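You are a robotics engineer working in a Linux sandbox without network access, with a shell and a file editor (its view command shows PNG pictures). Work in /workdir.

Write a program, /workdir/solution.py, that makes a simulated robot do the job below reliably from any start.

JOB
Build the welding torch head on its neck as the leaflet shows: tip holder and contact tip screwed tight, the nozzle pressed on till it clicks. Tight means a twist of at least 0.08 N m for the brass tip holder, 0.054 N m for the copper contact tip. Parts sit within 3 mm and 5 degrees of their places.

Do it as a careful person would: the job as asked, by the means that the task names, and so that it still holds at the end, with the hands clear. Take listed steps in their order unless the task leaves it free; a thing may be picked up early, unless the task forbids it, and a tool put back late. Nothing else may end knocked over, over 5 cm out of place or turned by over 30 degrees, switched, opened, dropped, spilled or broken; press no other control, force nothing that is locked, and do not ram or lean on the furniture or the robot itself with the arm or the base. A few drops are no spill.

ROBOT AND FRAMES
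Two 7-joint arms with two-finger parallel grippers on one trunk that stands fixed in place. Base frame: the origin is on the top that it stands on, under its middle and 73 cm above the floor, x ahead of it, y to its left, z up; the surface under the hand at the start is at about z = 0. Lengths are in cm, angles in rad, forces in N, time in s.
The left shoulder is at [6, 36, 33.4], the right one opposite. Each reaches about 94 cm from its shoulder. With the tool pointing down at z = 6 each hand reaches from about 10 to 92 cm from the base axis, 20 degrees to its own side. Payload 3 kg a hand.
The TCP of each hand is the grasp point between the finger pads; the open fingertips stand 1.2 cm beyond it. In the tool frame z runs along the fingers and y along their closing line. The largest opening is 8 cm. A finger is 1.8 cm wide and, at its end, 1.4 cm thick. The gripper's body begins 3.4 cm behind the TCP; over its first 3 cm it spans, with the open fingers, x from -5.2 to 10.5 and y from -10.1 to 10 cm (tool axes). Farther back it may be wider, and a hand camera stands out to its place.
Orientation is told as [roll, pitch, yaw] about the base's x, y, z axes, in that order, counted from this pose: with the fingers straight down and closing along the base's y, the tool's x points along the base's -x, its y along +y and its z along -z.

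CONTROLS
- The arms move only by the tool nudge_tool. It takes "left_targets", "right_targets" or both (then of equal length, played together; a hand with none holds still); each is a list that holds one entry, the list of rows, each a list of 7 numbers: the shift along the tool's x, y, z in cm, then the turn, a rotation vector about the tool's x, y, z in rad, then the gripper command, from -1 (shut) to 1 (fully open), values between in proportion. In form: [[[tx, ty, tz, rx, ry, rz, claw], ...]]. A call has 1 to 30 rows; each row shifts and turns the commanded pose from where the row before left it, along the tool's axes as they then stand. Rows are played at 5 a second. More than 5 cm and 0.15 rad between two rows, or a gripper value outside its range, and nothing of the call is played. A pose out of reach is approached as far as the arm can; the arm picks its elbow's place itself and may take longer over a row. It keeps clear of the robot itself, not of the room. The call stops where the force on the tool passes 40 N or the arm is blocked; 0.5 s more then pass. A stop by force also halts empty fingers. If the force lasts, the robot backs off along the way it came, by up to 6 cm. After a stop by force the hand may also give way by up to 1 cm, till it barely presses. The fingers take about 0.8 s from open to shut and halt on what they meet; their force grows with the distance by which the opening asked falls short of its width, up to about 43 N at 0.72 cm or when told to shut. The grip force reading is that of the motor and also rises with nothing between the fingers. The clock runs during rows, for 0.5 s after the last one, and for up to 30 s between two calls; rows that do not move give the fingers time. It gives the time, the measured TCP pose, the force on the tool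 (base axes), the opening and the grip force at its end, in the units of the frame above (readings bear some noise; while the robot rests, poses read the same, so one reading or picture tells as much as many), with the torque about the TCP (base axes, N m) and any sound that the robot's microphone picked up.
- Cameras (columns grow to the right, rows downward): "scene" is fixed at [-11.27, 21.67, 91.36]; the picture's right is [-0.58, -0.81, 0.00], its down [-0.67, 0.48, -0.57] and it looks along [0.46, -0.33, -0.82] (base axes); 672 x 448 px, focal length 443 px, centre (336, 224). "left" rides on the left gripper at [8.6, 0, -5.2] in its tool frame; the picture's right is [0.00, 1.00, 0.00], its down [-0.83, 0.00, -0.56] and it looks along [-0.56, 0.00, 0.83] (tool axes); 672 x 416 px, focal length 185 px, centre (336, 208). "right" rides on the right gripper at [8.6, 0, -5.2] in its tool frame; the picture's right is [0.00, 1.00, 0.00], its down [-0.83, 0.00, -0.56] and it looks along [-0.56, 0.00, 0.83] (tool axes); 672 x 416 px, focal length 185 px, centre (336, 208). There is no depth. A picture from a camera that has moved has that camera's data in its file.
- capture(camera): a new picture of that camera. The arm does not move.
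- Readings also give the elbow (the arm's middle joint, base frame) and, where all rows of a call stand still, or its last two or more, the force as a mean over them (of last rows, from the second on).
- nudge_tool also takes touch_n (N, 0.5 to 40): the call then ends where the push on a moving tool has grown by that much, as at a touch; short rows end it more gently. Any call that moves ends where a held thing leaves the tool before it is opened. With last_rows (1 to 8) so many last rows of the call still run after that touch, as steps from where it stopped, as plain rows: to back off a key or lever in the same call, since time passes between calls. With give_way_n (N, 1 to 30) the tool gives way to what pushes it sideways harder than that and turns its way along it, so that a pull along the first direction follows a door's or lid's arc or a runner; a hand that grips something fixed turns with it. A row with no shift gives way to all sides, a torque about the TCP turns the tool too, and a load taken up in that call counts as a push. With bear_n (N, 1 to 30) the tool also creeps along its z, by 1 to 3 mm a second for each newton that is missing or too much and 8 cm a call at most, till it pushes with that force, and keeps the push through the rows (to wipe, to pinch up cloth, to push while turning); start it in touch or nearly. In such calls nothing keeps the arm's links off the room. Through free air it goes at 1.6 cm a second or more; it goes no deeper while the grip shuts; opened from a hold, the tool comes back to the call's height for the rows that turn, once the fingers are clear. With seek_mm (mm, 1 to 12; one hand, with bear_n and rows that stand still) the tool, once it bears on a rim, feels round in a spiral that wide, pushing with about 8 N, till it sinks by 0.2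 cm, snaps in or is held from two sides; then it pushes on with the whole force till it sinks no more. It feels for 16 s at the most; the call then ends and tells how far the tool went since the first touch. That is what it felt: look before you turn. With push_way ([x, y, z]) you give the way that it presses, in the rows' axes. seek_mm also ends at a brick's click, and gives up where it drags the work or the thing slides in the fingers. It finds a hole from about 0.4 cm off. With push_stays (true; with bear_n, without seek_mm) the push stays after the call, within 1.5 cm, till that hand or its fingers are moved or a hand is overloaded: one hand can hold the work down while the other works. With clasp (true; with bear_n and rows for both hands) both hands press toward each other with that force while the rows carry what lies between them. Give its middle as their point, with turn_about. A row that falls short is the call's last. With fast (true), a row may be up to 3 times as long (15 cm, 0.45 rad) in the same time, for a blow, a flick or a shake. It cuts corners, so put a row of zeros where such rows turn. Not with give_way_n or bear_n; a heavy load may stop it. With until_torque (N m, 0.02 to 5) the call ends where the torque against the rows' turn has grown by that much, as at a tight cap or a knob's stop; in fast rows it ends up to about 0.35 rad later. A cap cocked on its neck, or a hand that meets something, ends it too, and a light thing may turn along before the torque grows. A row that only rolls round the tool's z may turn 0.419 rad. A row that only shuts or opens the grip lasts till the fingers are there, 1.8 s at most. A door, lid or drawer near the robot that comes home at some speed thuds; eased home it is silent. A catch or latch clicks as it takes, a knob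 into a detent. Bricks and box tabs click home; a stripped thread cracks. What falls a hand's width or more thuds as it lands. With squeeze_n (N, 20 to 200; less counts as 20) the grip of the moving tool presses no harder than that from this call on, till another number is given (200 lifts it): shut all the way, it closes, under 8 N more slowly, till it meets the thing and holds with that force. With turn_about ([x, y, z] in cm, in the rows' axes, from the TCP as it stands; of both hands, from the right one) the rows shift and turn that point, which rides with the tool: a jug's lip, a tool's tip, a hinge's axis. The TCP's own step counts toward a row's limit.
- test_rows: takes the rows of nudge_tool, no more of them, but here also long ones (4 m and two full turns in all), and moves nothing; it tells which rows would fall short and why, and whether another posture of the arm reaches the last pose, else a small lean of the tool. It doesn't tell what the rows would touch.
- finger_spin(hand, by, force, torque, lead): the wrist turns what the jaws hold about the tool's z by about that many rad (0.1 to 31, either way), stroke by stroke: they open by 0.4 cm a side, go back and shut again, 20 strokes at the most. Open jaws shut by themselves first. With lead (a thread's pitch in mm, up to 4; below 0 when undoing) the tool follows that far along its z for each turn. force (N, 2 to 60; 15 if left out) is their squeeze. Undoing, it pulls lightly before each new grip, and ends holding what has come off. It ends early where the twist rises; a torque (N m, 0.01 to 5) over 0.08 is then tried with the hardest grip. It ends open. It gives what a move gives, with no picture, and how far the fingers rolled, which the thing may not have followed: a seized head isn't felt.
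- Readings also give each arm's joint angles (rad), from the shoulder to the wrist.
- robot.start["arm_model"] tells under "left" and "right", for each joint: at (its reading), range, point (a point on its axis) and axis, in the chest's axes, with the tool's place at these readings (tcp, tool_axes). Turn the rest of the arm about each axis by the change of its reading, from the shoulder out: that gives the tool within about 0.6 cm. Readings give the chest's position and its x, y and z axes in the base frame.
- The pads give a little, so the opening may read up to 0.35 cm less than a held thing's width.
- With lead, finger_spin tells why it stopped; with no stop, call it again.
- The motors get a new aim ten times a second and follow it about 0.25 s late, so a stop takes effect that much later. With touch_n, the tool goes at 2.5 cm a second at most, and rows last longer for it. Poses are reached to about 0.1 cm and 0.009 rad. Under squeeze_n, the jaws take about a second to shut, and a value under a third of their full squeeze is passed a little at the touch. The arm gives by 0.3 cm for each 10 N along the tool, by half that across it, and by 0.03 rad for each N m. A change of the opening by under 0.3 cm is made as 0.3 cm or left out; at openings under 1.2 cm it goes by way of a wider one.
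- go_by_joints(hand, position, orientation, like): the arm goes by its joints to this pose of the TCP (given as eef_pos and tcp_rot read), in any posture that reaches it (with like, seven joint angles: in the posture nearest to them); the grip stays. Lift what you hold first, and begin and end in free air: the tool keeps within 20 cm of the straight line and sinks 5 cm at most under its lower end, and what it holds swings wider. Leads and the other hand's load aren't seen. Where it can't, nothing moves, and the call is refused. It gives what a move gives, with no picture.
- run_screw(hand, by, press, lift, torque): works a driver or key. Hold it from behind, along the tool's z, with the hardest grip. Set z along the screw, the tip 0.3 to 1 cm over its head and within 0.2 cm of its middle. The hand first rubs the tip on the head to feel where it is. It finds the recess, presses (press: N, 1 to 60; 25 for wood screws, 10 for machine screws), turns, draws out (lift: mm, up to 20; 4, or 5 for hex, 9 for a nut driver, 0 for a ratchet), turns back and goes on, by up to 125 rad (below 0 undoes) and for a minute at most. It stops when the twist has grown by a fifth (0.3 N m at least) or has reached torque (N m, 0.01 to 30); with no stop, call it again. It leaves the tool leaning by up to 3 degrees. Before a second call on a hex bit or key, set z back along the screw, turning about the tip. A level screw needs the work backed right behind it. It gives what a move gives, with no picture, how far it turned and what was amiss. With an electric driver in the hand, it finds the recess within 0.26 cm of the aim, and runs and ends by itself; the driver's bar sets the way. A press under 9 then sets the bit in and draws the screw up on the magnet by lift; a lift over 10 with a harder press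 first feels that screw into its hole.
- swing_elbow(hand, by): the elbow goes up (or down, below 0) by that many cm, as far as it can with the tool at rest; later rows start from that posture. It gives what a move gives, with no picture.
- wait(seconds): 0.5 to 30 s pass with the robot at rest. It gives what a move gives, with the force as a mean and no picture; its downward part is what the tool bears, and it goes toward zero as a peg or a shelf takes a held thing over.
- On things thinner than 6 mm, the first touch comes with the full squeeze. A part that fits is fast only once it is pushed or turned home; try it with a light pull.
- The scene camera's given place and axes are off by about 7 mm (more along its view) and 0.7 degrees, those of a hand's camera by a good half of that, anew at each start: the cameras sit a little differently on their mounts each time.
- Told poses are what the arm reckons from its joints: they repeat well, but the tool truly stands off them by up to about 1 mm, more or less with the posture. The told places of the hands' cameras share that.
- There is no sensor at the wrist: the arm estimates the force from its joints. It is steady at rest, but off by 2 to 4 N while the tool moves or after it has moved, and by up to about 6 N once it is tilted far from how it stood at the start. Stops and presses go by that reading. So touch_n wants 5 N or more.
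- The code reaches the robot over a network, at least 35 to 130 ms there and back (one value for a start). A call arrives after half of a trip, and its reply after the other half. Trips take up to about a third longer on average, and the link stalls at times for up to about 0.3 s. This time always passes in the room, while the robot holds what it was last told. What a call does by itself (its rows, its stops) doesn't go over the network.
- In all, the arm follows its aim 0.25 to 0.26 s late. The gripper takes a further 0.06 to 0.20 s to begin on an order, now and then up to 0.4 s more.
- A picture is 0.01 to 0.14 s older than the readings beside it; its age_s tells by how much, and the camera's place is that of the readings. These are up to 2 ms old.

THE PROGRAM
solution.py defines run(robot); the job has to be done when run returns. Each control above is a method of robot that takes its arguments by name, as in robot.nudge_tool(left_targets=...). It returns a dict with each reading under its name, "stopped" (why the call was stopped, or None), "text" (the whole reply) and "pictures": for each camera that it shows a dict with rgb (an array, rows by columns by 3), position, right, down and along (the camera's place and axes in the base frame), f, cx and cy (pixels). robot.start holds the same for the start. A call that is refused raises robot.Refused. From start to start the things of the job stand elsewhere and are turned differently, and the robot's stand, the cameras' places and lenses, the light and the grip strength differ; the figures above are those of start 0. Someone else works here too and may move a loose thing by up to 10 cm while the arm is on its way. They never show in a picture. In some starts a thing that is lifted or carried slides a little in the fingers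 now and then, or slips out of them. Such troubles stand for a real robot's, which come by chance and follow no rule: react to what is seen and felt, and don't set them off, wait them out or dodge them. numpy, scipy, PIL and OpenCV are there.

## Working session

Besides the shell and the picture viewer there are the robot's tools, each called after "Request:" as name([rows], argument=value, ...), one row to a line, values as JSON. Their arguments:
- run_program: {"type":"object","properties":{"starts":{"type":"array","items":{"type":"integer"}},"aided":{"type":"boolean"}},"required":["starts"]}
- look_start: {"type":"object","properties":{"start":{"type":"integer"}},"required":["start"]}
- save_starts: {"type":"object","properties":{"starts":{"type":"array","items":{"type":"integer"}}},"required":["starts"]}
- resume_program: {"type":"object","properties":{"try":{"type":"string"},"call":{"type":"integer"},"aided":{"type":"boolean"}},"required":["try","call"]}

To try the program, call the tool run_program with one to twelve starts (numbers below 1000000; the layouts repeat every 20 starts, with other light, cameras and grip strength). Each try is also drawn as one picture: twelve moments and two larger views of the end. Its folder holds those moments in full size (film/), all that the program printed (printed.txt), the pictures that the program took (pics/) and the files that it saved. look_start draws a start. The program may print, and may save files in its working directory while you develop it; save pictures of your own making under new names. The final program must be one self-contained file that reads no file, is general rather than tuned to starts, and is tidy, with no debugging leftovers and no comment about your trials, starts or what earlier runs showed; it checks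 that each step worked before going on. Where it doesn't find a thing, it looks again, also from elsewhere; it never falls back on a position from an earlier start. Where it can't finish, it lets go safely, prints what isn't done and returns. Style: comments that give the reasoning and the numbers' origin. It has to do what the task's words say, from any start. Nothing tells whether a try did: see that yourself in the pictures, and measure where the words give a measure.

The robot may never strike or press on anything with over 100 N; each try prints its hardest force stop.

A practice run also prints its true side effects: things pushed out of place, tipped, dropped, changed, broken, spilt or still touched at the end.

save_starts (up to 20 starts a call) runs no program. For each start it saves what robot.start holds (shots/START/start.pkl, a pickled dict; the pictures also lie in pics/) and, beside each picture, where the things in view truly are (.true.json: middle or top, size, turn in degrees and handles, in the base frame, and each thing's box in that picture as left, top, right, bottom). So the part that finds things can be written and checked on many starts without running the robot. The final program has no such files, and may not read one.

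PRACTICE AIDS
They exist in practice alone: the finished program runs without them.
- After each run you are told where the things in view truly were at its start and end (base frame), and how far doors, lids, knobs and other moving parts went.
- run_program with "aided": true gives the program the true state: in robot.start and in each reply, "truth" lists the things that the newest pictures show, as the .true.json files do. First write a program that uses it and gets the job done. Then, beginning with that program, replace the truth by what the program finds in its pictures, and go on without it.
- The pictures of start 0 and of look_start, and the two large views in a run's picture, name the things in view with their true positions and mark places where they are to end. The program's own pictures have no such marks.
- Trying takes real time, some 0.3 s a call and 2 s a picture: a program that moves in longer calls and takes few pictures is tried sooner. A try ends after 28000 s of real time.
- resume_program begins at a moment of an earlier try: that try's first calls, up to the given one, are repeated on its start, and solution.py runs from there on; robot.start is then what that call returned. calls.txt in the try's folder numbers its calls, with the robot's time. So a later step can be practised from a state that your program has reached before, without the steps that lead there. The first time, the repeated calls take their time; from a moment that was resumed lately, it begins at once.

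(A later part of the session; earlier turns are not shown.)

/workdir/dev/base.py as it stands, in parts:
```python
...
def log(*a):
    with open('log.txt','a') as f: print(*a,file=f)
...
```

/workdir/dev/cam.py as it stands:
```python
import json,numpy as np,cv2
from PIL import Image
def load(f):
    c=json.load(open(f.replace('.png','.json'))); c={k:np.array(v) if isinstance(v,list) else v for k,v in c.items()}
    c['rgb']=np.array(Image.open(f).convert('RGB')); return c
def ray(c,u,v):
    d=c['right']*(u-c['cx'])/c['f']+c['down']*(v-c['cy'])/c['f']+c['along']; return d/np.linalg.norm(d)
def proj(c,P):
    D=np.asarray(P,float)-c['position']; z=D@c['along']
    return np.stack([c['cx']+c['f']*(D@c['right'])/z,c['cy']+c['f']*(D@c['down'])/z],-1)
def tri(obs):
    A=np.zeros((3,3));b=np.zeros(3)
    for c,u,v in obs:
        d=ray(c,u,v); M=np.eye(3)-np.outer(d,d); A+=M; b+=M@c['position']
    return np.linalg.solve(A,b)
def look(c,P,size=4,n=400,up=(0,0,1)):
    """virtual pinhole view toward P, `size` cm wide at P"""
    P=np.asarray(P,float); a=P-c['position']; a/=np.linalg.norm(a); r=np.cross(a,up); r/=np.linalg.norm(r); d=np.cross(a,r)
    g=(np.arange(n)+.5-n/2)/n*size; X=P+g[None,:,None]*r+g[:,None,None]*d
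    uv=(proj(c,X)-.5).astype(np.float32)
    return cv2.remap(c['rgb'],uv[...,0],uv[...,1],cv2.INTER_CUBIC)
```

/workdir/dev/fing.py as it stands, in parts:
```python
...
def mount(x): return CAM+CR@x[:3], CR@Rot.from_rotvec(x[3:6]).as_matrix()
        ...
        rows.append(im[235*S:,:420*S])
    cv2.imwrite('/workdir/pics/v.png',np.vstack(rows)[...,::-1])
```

```bash
mkdir -p /workdir/src; cd /workdir; cat > src/10_basics.py <<'EOF'
import cv2
import numpy as np
from scipy import ndimage
from scipy.optimize import least_squares
from scipy.spatial.transform import Rotation

UP = np.array([0.0, 0.0, 1.0])
TOOL_DOWN = np.diag([-1.0, 1.0, -1.0])  # the tool's axes at roll = pitch = yaw = 0


def unit(v):
    return v / np.linalg.norm(v, axis=-1, keepdims=True)


def turn(rotvec):
    return Rotation.from_rotvec(rotvec).as_matrix()


def rotvec_of(R):
    return Rotation.from_matrix(R).as_rotvec()


def heading(angle):
    return np.array([np.cos(angle), np.sin(angle), 0.0])


def frame(z, x):
    """Axes with this z, and an x as near as can be to the one given."""
    z = unit(np.asarray(z, float))
    x = unit(x - z * np.dot(x, z))
    return np.column_stack([x, np.cross(z, x), z])


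def down(yaw):
    """The tool pointing straight down; its camera then looks toward heading(yaw)."""
    return frame(-UP, -heading(yaw))


def across(axis):
    """Two unit vectors square to an axis and to each other."""
    F = frame(axis, np.eye(3)[np.argmin(np.abs(axis))])
    return F[:, 0], F[:, 1]

EOF
cat > src/20_camera.py <<'EOF'

# ---------------------------------------------------------------- cameras

# The hand camera as built, in the tool frame (from the robot's description).
CAMERA_AT = np.array([8.63, 0.0, -5.18])
CAMERA_AXES = frame([-0.5618, 0.0, 0.8273], np.array([0.0, 1.0, 0.0]))


def mounted(error):
    """Place and axes of a hand camera in the tool frame, given how it sits off on its mount."""
    return CAMERA_AT + CAMERA_AXES @ error[:3], CAMERA_AXES @ turn(error[3:6])


class View:
    """A picture with the place and axes (right, down, along) of its camera."""

    def __init__(self, picture, at, axes):
        self.rgb = picture["rgb"]
        self.f = picture["f"]
        self.centre = np.array([picture["cx"], picture["cy"]])
        self.at, self.axes = at, axes

    def project(self, points):
        local = (points - self.at) @ self.axes
        return local[..., :2] / np.maximum(local[..., 2:], 0.1) * self.f + self.centre

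    def rays(self, pixels):
        flat = (np.asarray(pixels, float) - self.centre) / self.f
        return unit(np.concatenate([flat, np.ones_like(flat[..., :1])], -1) @ self.axes.T)

    def at_height(self, pixels, z):
        rays = self.rays(pixels)
        return self.at + rays * (z - self.at[2]) / np.minimum(rays[..., 2:], -1e-3)

    def inside(self, pixels, margin=2):
        size = np.array(self.rgb.shape[1::-1])
        return np.all((pixels > margin) & (pixels < size - margin), axis=-1)

    def colours(self, pixels):
        """Colours between pixel centres, which lie at half-integer places."""
        grid = (pixels.reshape(-1, pixels.shape[-2], 2) - 0.5).astype(np.float32)
        found = cv2.remap(self.rgb.astype(np.float32), grid, None, cv2.INTER_LINEAR,
                          borderMode=cv2.BORDER_REPLICATE)
        return found.reshape(*pixels.shape[:-1], 3)

    def normals(self, points, tangents, outward):
        """Picture places of points on an edge, and the edge's normals toward the side `outward`."""
        pixels = self.project(points)
        along = unit(self.project(points + 0.01 * tangents) - pixels + 1e-9)
        normal = along[:, ::-1] * [-1, 1]
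        side = np.sum(normal * (self.project(points + 0.01 * outward) - pixels), 1)
        return pixels, normal * np.where(side < 0, -1, 1)[:, None]

    def find_edges(self, pixels, normals, reach, rise):
        """The steepest step within `reach` pixels along each normal, and its steepness.

        `rise` maps the colours' slopes along the normals to the slope that is sought."""
        steps = np.arange(-reach - 2, reach + 2.01, 0.25)
        line = pixels[:, None] + steps[:, None] * normals[:, None]
        aside = (normals[:, ::-1] * [-1, 1])[:, None]
        profile = sum(self.colours(line + k * aside) for k in (-1, 0, 1)) / 3
        slope = rise(4 * ndimage.gaussian_filter1d(profile, 3, axis=1, order=1))
        liked = slope * (1 - 0.4 * (steps / reach) ** 2)  # of two like steps, the nearer
        peak = (slope >= np.roll(slope, 1, 1)) & (slope > np.roll(slope, -1, 1)) & (np.abs(steps) <= reach)
        rows, i = np.arange(len(pixels)), np.argmax(np.where(peak, liked, -1e9)[:, 1:-1], 1) + 1
        a, b, c = slope[rows, i - 1], slope[rows, i], slope[rows, i + 1]
        offset = steps[i] + 0.125 * (a - c) / np.minimum(a - 2 * b + c, -1e-6)
        good = peak[rows, i] & self.inside(pixels, reach + 2)
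        return pixels + np.where(good, offset, 0)[:, None] * normals, np.where(good, b, 0)


def finger_edges(opening):
    """Sharp edges of the gripper in the tool frame: points, tangents, outward sides, and
    whether the inner side is a black pad. The sizes were measured with a calibrated camera."""
    x, tip, root = PAD
    rows = []
    for side in (1, -1):
        flip, shift = np.array([1, side, 1]), np.array([0, side * opening / 2, 0])
        for a, b, out, n in (((x, 0.1, tip), (x, 0.7, tip), (0, 0, 1), 5),
                             ((-x, 0.05, root), (-x, 0.6, root), (-1, 0, 0), 5),
                             ((x, PADY[0], tip), (x, PADY[0], root), (0, 1, 0), 12),
                             ((x, PADY[1], root), (-x, PADY[1], root), (0, 1, 0), 8)):
            a, b = a * flip + shift, b * flip + shift
            rows += [(a + (b - a) * t, b - a, out * flip, True) for t in np.linspace(0.15, 0.85, n)]
    rows += [((BODY[0], y, BODY[1]), (0, 1, 0), (0, 0, 1), False) for y in np.linspace(-7.5, 7.5, 30)]
    return [np.array(column) for column in zip(*rows)]

PAD = (0.822, 1.02, -0.515)
PADY = (0.92, 0.785)
BODY = (1.677, -3.448)


def calibrate(pictures):
    """How a hand camera sits on its mount, from (picture, opening) pairs of the empty fingers.

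    Returns the mount's error and the share of the pads' edges that fit it."""
    # A start from the black pads: their middles give the camera's shift across its view and,
    # by how far apart they look, along it.
    picture, opening = max(pictures, key=lambda pair: pair[1])
    view = View(picture, *mounted(np.zeros(6)))
    grey = view.rgb.mean(2)
    dark = (grey < 0.55 * np.median(grey[240:350])).astype(np.float32)
    pads = np.array([[0.0, side * (opening / 2 + 0.4), 0.25] for side in (-1, 1)])
    cover = cv2.blur(dark, (21, 43))
    seen = []
    for u, v in view.project(pads).astype(int):
        window = cover[v - 20:v + 21, u - 20:u + 21]
        seen.append(np.argwhere(window >= 0.98 * window.max()).mean(0)[::-1] + [u - 19.5, v - 19.5])
    shift = least_squares(lambda e: (View(picture, *mounted(np.r_[e, 0, 0, 0])).project(pads) - seen).ravel(),
                          np.zeros(3)).x
    error = np.r_[shift, 0, 0, 0, 0]  # the last is by how much blur moves the pads' edges

    for reach in (6, 4, 2.5, 2):
        found = []
        for picture, opening in pictures:
            points, tangents, outward, pad = finger_edges(opening)
            view = View(picture, *mounted(error))
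            pixels, normals = view.normals(points, tangents, outward)
            edges, steep = view.find_edges(
                pixels, normals, reach, lambda s: np.where(pad[:, None], s.mean(2), np.abs(s.mean(2))))
            keep = steep > 3
            found.append((picture, points[keep], edges[keep], normals[keep], pad[keep]))

        def misses(e):
            return [np.sum((View(pic, *mounted(e)).project(p) - edge) * n, 1) + e[6] * pad
                    for pic, p, edge, n, pad in found]

        # The mount is stated to be good to some 0.25 cm and 0.005 rad an axis; edges to 0.3 px.
        error = least_squares(lambda e: np.concatenate(misses(e) + [0.3 * e / ([0.5] * 3 + [0.005] * 3 + [0.3])]),
                              error, loss="cauchy", f_scale=0.3, x_scale=[1, 1, 1, 0.1, 0.1, 0.1, 10]).x
    fitting = sum(np.sum(np.abs(m[f[4]]) < 0.6) for m, f in zip(misses(error), found))
    return error[:6], fitting / (len(pictures) * np.sum(pad))

EOF
cat > dev/lib.py <<'EOF'
import glob,pickle,sys
for _f in sorted(glob.glob('/workdir/src/*.py')): exec(compile(open(_f).read(),_f,'exec'))
np.set_printoptions(precision=3,suppress=True,linewidth=170)
def loadlog(f,cal=None):
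    L=pickle.load(open(f,'rb')); E={}
    for h in ('left','right'):
        P=[(c,c['open']) for c in L if c['hand']==h and c['tag']=='cal']
        if P: E[h],q=calibrate(P); print(h,E[h],round(q,2))
        elif cal: E[h]=cal[h]
    for c in L:
        if c['hand'] in E:
            p,R=c['tool']; a,A=mounted(E[c['hand']]); c['view']=View(c,p+R@a,R@A)
    return L,E
def rect(v,P,axis,w,lo,hi,S=150):
    """rectify onto plane through axis facing camera, with grid"""
    P=np.array(P,float); axis=unit(np.array(axis,float)); e=unit(np.cross(axis,v.at-P))
    xs=np.arange(-w,w,1/S)+.5/S; zs=np.arange(hi,lo,-1/S)-.5/S
    X=P+xs[None,:,None]*e+zs[:,None,None]*axis
    im=cv2.remap(v.rgb,(v.project(X)-.5).astype(np.float32),None,cv2.INTER_CUBIC)
    for x in np.arange(-int(w*2)/2,w,.5):
        for z in np.arange(np.ceil(lo*2)/2,hi,.5):
            cv2.circle(im,(int((x+w)*S),int((hi-z)*S)),2 if (x%1==0 and z%1==0) else 1,(255,0,0),-1)
    for z in np.arange(np.ceil(lo),hi): cv2.putText(im,'%g'%z,(2,int((hi-z)*S)+4),0,.45,(255,255,0),1)
    return im
def hcat(ims):
    H=max(i.shape[0] for i in ims); return np.hstack([np.pad(i,((0,H-i.shape[0]),(0,4),(0,0))) for i in ims])
def vcat(ims):
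    W=max(i.shape[1] for i in ims); return np.vstack([np.pad(i,((0,4),(0,W-i.shape[1]),(0,0))) for i in ims])
def show(im,f='/workdir/pics/v.png'): cv2.imwrite(f,im[...,::-1])
def zoom(v,P,size=4,n=400,up=(0,0,1)):
    P=np.asarray(P,float); a=unit(P-v.at); r=unit(np.cross(a,up)); d=np.cross(a,r)
    g=(np.arange(n)+.5-n/2)/n*size; X=P+g[None,:,None]*r+g[:,None,None]*d
    return cv2.remap(v.rgb,(v.project(X)-.5).astype(np.float32),None,cv2.INTER_CUBIC)
EOF
cd dev; python3 - <<'EOF'
from lib import *
L,E=loadlog('/workdir/runs/009_start1/log.pkl')
T=lambda t:[c['view'] for c in L if c['tag']==t]
N=[32,-3,0]
r1=hcat([rect(v,N,UP,1.6,3.5,9.5,120) for v in T('neckside')+T('neck')[:2]])
r2=hcat([zoom(v,[16.5,19.8,.5],4,380) for v in T('tip')]+[zoom(T('ring')[0],[15.1,6.8,.6],3,380)])
r3=hcat([zoom(T('ring')[1],[15.1,6.8,.6],3,380)]+[zoom(v,[25.4,4.5,1.1],3.5,380) for v in T('diff')[:2]]+[zoom(T('nozzle')[1],[32.3,-17.7,1.2],7,380)])
show(vcat([r1,r2,r3]))
EOF
```

```text
left [ 0.022  0.142  0.115  0.001  0.004 -0.002] 1.0
right [-0.129  0.224 -0.216 -0.001 -0.002  0.003] 0.97
```

View /workdir/pics/v.png

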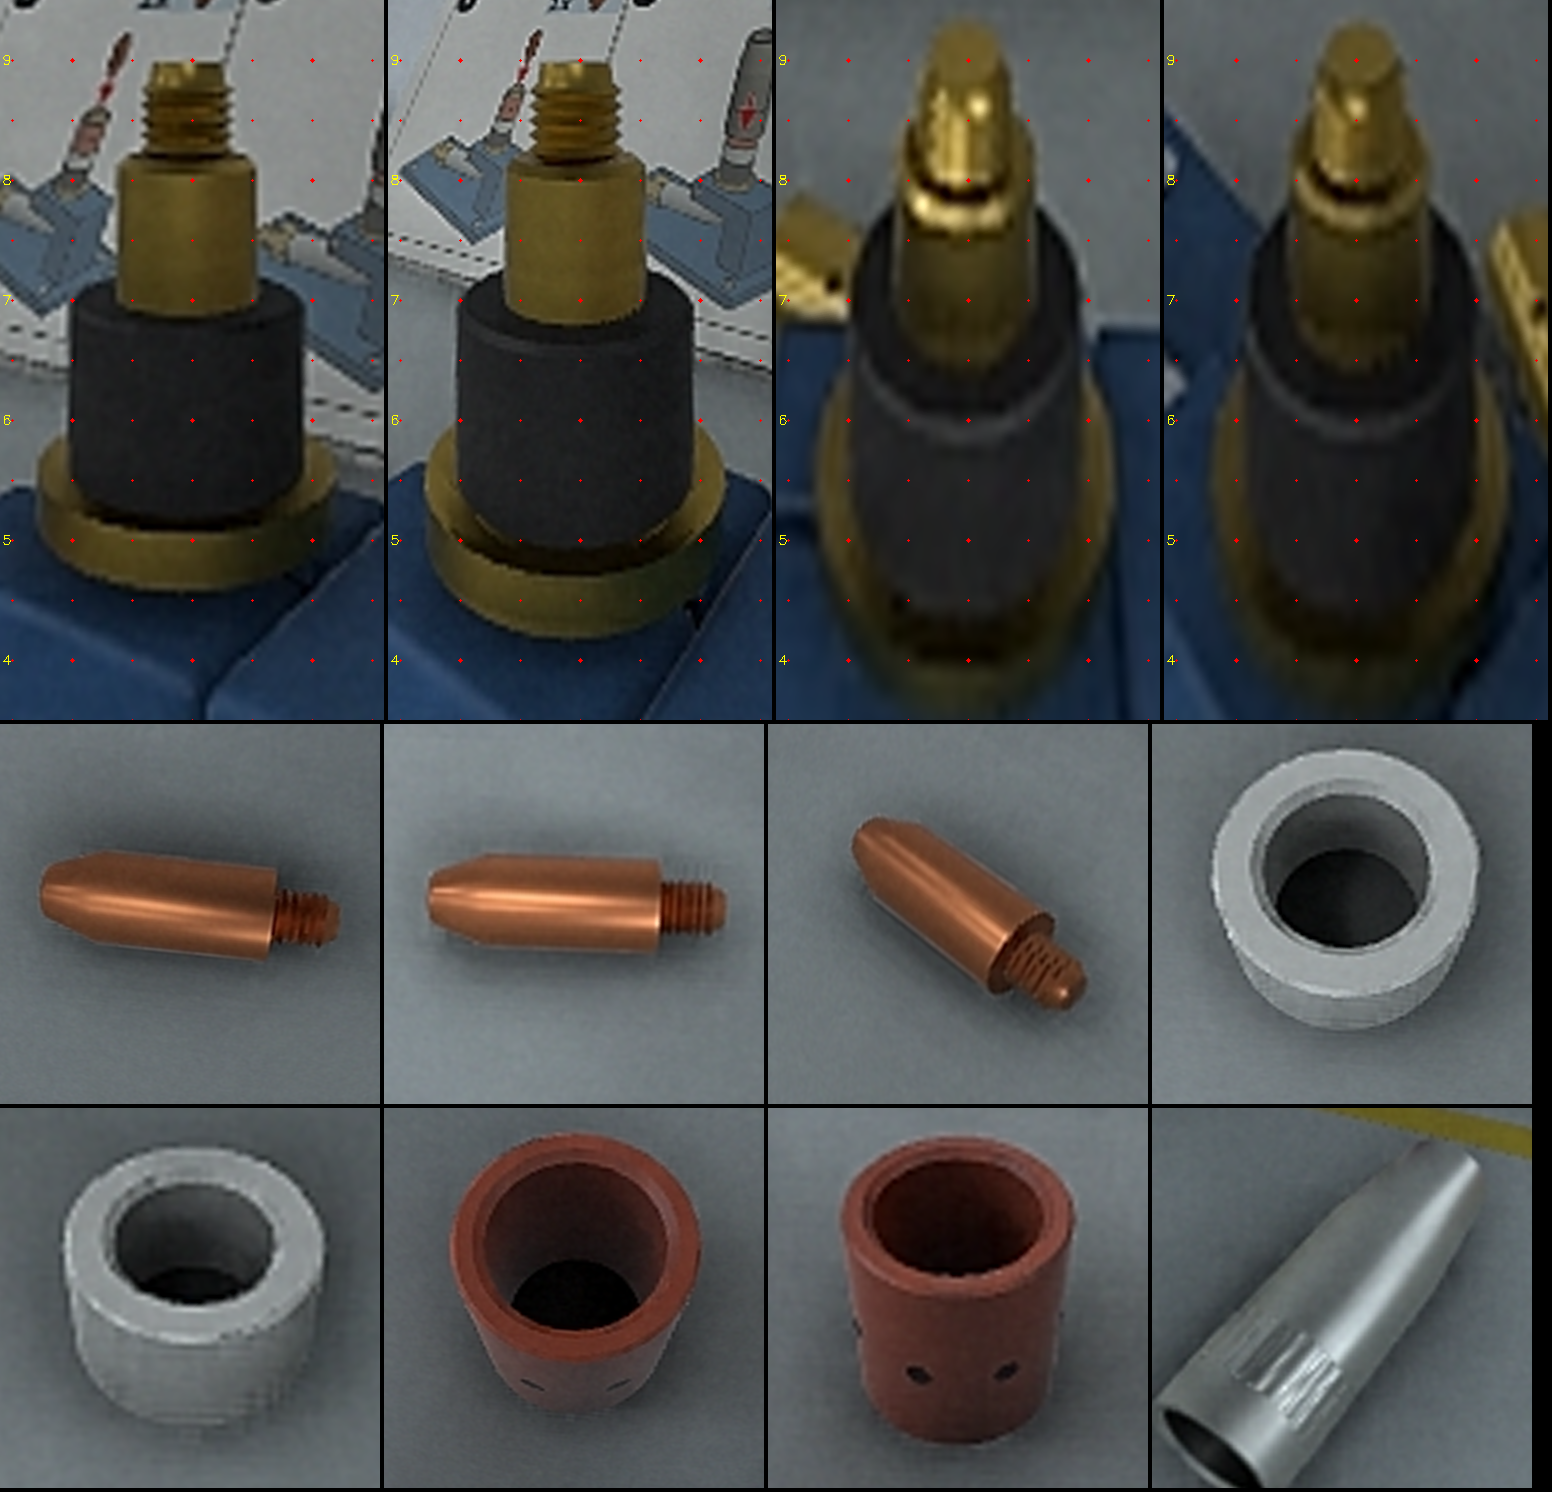

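```bash
cd /workdir/dev; cat >> lib.py <<'EOF'
def plane(v,O,ex,ey,xr,yr,S=40,grid=1):
    xs=np.arange(xr[0],xr[1],1/S)+.5/S; ys=np.arange(yr[0],yr[1],1/S)+.5/S
    X=np.array(O,float)+xs[None,:,None]*np.array(ex)+ys[:,None,None]*np.array(ey)
    im=cv2.remap(v.rgb,(v.project(X)-.5).astype(np.float32),None,cv2.INTER_CUBIC)
    if grid:
      for x in np.arange(np.ceil(xr[0]),xr[1],grid):
        for y in np.arange(np.ceil(yr[0]),yr[1],grid):
            cv2.circle(im,(int((x-xr[0])*S),int((y-yr[0])*S)),3 if (x%5==0 and y%5==0) else 1,(255,255,0) if x==0 or y==0 else (255,0,0),-1)
    return im
EOF
python3 - <<'EOF'
from lib import *
L,E=loadlog('/workdir/runs/009_start1/log.pkl')
T=lambda t:[c['view'] for c in L if c['tag']==t]
N=np.array([32,-3,0.])
v=T('neck')
r1=hcat([plane(v[0],N+[0,0,.6],[0,1,0],[1,0,0],(-5,11),(-5,5),33),plane(v[2],N+[0,0,5],[0,1,0],[1,0,0],(-5,11),(-5,5),33),plane(v[0],N,[0,1,0],[0,0,-1],(-5,11),(-10,0),33)])
a=np.radians(-102); ax=heading(a)
c=np.array([32.3,-17.7,1.22])
r2=hcat([np.rot90(rect(w,c-3.9*ax,ax,1.6,-.6,8.4,85)).copy() for w in T('nozzle')])
a=np.radians(110); ax=heading(a); c=np.array([16.5,19.8,.5])
r3=hcat([np.rot90(rect(w,c-1.55*ax,ax,.9,-.4,3.6,190)).copy() for w in T('tip')[:2]])
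# other hand seen from the side in run 006
import cam as C
P='/workdir/runs/006_start10/pics/'
def V(f):
    c=C.load(P+f); return View(c,c['position'],np.c_[c['right'],c['down'],c['along']])
H=np.array([36,0,28.]); RA=frame([0,1,-1],np.array([0,-1,-1.]))
r4=hcat([plane(V(f),H+RA[:,0]*x,RA[:,1],RA[:,2],(-12,12),(-16,2),22) for f,x in (('027_left.png',-5.2),('027_left.png',-2.0),('023_left.png',8.6))])
show(vcat([r1,r2,r3,r4]))
EOF
```

```text
left [ 0.022  0.142  0.115  0.001  0.004 -0.002] 1.0
right [-0.129  0.224 -0.216 -0.001 -0.002  0.003] 0.97
```

View /workdir/pics/v.png

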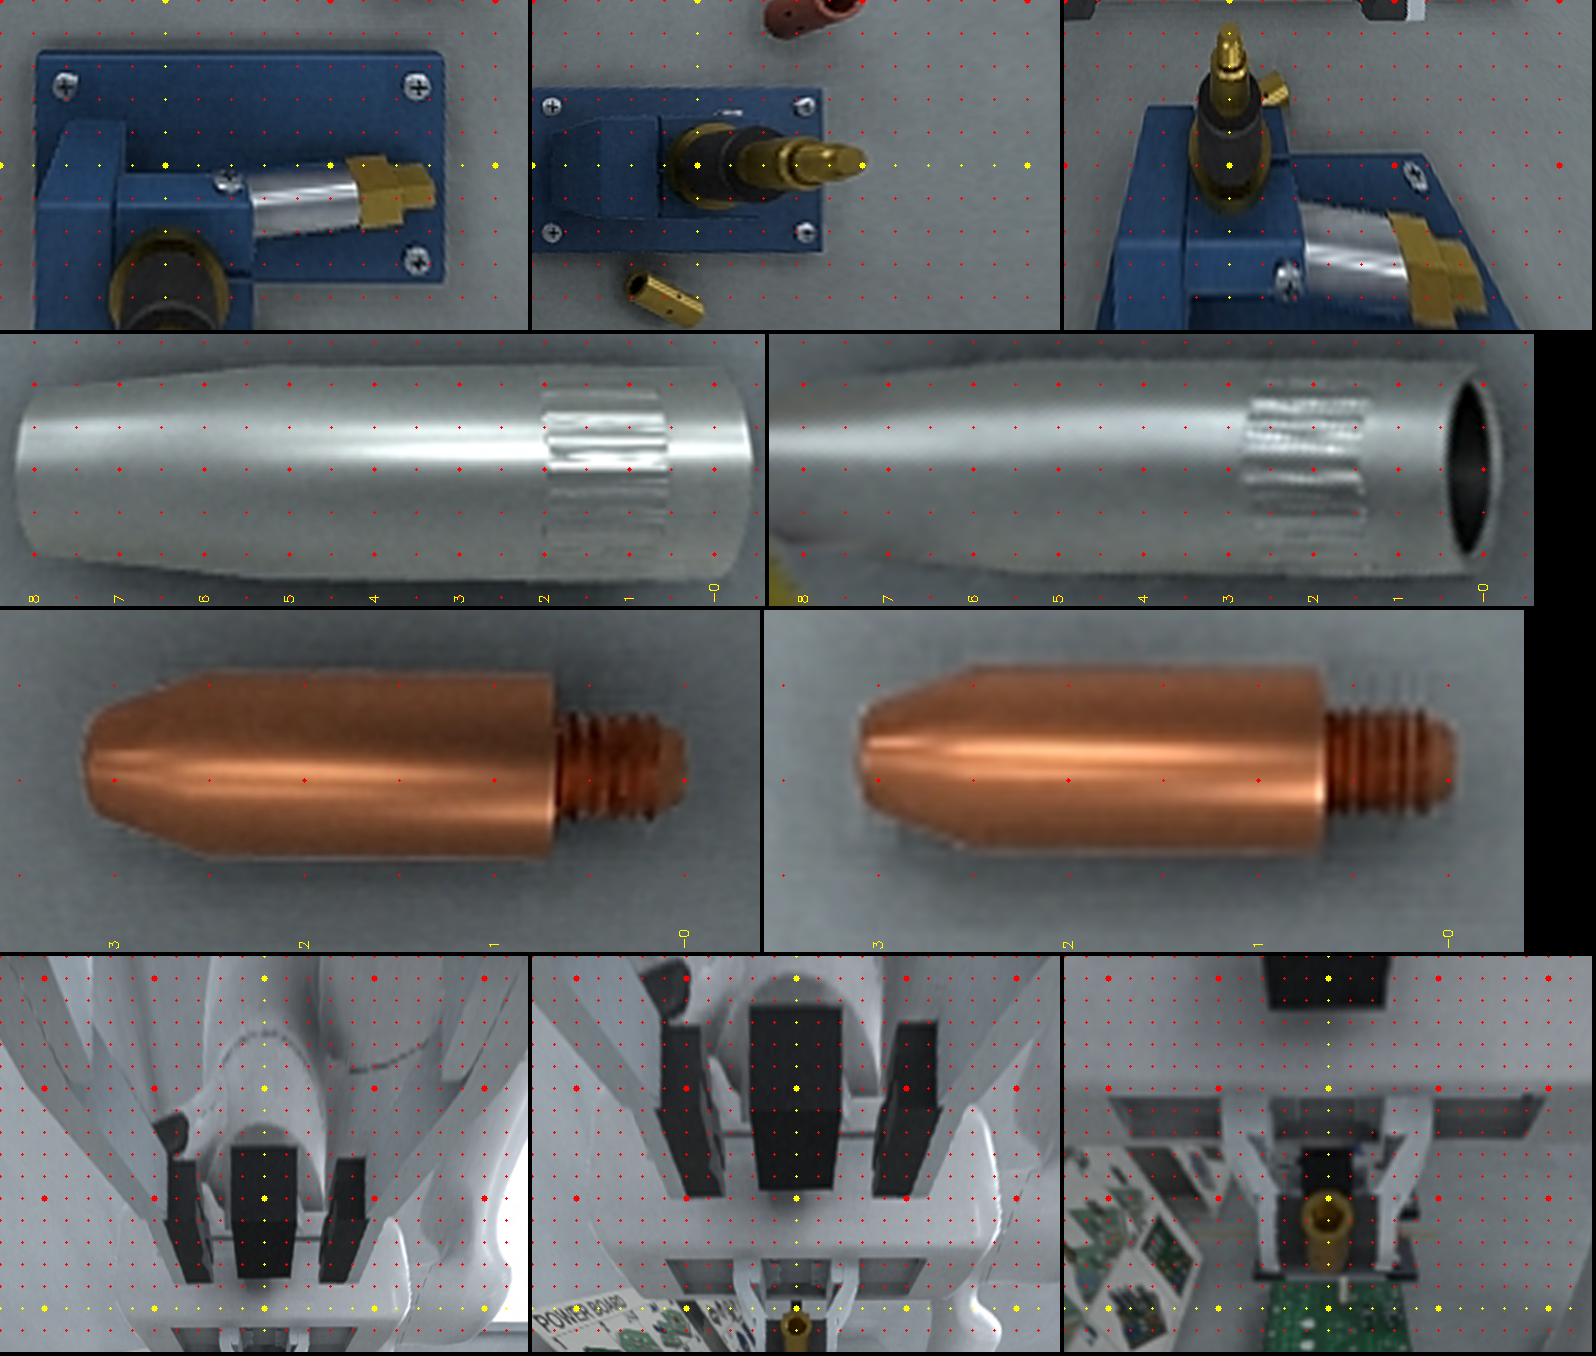

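```bash
cd /workdir; ls; ls src dev runs; cat src/10_basics.py src/20_camera.py
```

```text
dev
pics
runs
shots
solution.py
src
start0
dev:
G.pkl
_h.py
ba.pkl
ba.py
base.py
cam.py
e1.py
e2.py
e3.py
e4.py
e5.py
fing.py
fing2.py
kin.py
lib.py
mont.py

runs:
002_start1
003_start1
004_start10
005_start10
006_start10
007_start10
007_start11
007_start16
007_start18
007_start3
008_start1
009_start1

src:
10_basics.py
20_camera.py
import cv2
import numpy as np
from scipy import ndimage
from scipy.optimize import least_squares
from scipy.spatial.transform import Rotation

UP = np.array([0.0, 0.0, 1.0])
TOOL_DOWN = np.diag([-1.0, 1.0, -1.0])  # the tool's axes at roll = pitch = yaw = 0


def unit(v):
    return v / np.linalg.norm(v, axis=-1, keepdims=True)


def turn(rotvec):
    return Rotation.from_rotvec(rotvec).as_matrix()


def rotvec_of(R):
    return Rotation.from_matrix(R).as_rotvec()


def heading(angle):
    return np.array([np.cos(angle), np.sin(angle), 0.0])


def frame(z, x):
    """Axes with this z, and an x as near as can be to the one given."""
    z = unit(np.asarray(z, float))
    x = unit(x - z * np.dot(x, z))
    return np.column_stack([x, np.cross(z, x), z])


def down(yaw):
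    """The tool pointing straight down; its camera then looks toward heading(yaw)."""
    return frame(-UP, -heading(yaw))


def across(axis):
    """Two unit vectors square to an axis and to each other."""
    F = frame(axis, np.eye(3)[np.argmin(np.abs(axis))])
    return F[:, 0], F[:, 1]


# ---------------------------------------------------------------- cameras

# The hand camera as built, in the tool frame (from the robot's description).
CAMERA_AT = np.array([8.63, 0.0, -5.18])
CAMERA_AXES = frame([-0.5618, 0.0, 0.8273], np.array([0.0, 1.0, 0.0]))


def mounted(error):
    """Place and axes of a hand camera in the tool frame, given how it sits off on its mount."""
    return CAMERA_AT + CAMERA_AXES @ error[:3], CAMERA_AXES @ turn(error[3:6])


class View:
    """A picture with the place and axes (right, down, along) of its camera."""

    def __init__(self, picture, at, axes):
        self.rgb = picture["rgb"]
        self.f = picture["f"]
        self.centre = np.array([picture["cx"], picture["cy"]])
        self.at, self.axes = at, axes

    def project(self, points):
        local = (points - self.at) @ self.axes
        return local[..., :2] / np.maximum(local[..., 2:], 0.1) * self.f + self.centre

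    def rays(self, pixels):
        flat = (np.asarray(pixels, float) - self.centre) / self.f
        return unit(np.concatenate([flat, np.ones_like(flat[..., :1])], -1) @ self.axes.T)

    def at_height(self, pixels, z):
        rays = self.rays(pixels)
        return self.at + rays * (z - self.at[2]) / np.minimum(rays[..., 2:], -1e-3)

    def inside(self, pixels, margin=2):
        size = np.array(self.rgb.shape[1::-1])
        return np.all((pixels > margin) & (pixels < size - margin), axis=-1)

    def colours(self, pixels):
        """Colours between pixel centres, which lie at half-integer places."""
        grid = (pixels.reshape(-1, pixels.shape[-2], 2) - 0.5).astype(np.float32)
        found = cv2.remap(self.rgb.astype(np.float32), grid, None, cv2.INTER_LINEAR,
                          borderMode=cv2.BORDER_REPLICATE)
        return found.reshape(*pixels.shape[:-1], 3)

    def normals(self, points, tangents, outward):
        """Picture places of points on an edge, and the edge's normals toward the side `outward`."""
        pixels = self.project(points)
        along = unit(self.project(points + 0.01 * tangents) - pixels + 1e-9)
        normal = along[:, ::-1] * [-1, 1]
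        side = np.sum(normal * (self.project(points + 0.01 * outward) - pixels), 1)
        return pixels, normal * np.where(side < 0, -1, 1)[:, None]

    def find_edges(self, pixels, normals, reach, rise):
        """The steepest step within `reach` pixels along each normal, and its steepness.

        `rise` maps the colours' slopes along the normals to the slope that is sought."""
        steps = np.arange(-reach - 2, reach + 2.01, 0.25)
        line = pixels[:, None] + steps[:, None] * normals[:, None]
        aside = (normals[:, ::-1] * [-1, 1])[:, None]
        profile = sum(self.colours(line + k * aside) for k in (-1, 0, 1)) / 3
        slope = rise(4 * ndimage.gaussian_filter1d(profile, 3, axis=1, order=1))
        liked = slope * (1 - 0.4 * (steps / reach) ** 2)  # of two like steps, the nearer
        peak = (slope >= np.roll(slope, 1, 1)) & (slope > np.roll(slope, -1, 1)) & (np.abs(steps) <= reach)
        rows, i = np.arange(len(pixels)), np.argmax(np.where(peak, liked, -1e9)[:, 1:-1], 1) + 1
        a, b, c = slope[rows, i - 1], slope[rows, i], slope[rows, i + 1]
        offset = steps[i] + 0.125 * (a - c) / np.minimum(a - 2 * b + c, -1e-6)
        good = peak[rows, i] & self.inside(pixels, reach + 2)
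        return pixels + np.where(good, offset, 0)[:, None] * normals, np.where(good, b, 0)


def finger_edges(opening):
    """Sharp edges of the gripper in the tool frame: points, tangents, outward sides, and
    whether the inner side is a black pad. The sizes were measured with a calibrated camera."""
    x, tip, root = PAD
    rows = []
    for side in (1, -1):
        flip, shift = np.array([1, side, 1]), np.array([0, side * opening / 2, 0])
        for a, b, out, n in (((x, 0.1, tip), (x, 0.7, tip), (0, 0, 1), 5),
                             ((-x, 0.05, root), (-x, 0.6, root), (-1, 0, 0), 5),
                             ((x, PADY[0], tip), (x, PADY[0], root), (0, 1, 0), 12),
                             ((x, PADY[1], root), (-x, PADY[1], root), (0, 1, 0), 8)):
            a, b = a * flip + shift, b * flip + shift
            rows += [(a + (b - a) * t, b - a, out * flip, True) for t in np.linspace(0.15, 0.85, n)]
    rows += [((BODY[0], y, BODY[1]), (0, 1, 0), (0, 0, 1), False) for y in np.linspace(-7.5, 7.5, 30)]
    return [np.array(column) for column in zip(*rows)]

PAD = (0.822, 1.02, -0.515)
PADY = (0.92, 0.785)
BODY = (1.677, -3.448)


def calibrate(pictures):
    """How a hand camera sits on its mount, from (picture, opening) pairs of the empty fingers.

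    Returns the mount's error and the share of the pads' edges that fit it."""
    # A start from the black pads: their middles give the camera's shift across its view and,
    # by how far apart they look, along it.
    picture, opening = max(pictures, key=lambda pair: pair[1])
    view = View(picture, *mounted(np.zeros(6)))
    grey = view.rgb.mean(2)
    dark = (grey < 0.55 * np.median(grey[240:350])).astype(np.float32)
    pads = np.array([[0.0, side * (opening / 2 + 0.4), 0.25] for side in (-1, 1)])
    cover = cv2.blur(dark, (21, 43))
    seen = []
    for u, v in view.project(pads).astype(int):
        window = cover[v - 20:v + 21, u - 20:u + 21]
        seen.append(np.argwhere(window >= 0.98 * window.max()).mean(0)[::-1] + [u - 19.5, v - 19.5])
    shift = least_squares(lambda e: (View(picture, *mounted(np.r_[e, 0, 0, 0])).project(pads) - seen).ravel(),
                          np.zeros(3)).x
    error = np.r_[shift, 0, 0, 0, 0]  # the last is by how much blur moves the pads' edges

    for reach in (6, 4, 2.5, 2):
        found = []
        for picture, opening in pictures:
            points, tangents, outward, pad = finger_edges(opening)
            view = View(picture, *mounted(error))
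            pixels, normals = view.normals(points, tangents, outward)
            edges, steep = view.find_edges(
                pixels, normals, reach, lambda s: np.where(pad[:, None], s.mean(2), np.abs(s.mean(2))))
            keep = steep > 3
            found.append((picture, points[keep], edges[keep], normals[keep], pad[keep]))

        def misses(e):
            return [np.sum((View(pic, *mounted(e)).project(p) - edge) * n, 1) + e[6] * pad
                    for pic, p, edge, n, pad in found]

        # The mount is stated to be good to some 0.25 cm and 0.005 rad an axis; edges to 0.3 px.
        error = least_squares(lambda e: np.concatenate(misses(e) + [0.3 * e / ([0.5] * 3 + [0.005] * 3 + [0.3])]),
                              error, loss="cauchy", f_scale=0.3, x_scale=[1, 1, 1, 0.1, 0.1, 0.1, 10]).x
    fitting = sum(np.sum(np.abs(m[f[4]]) < 0.6) for m, f in zip(misses(error), found))
    return error[:6], fitting / (len(pictures) * np.sum(pad))
```

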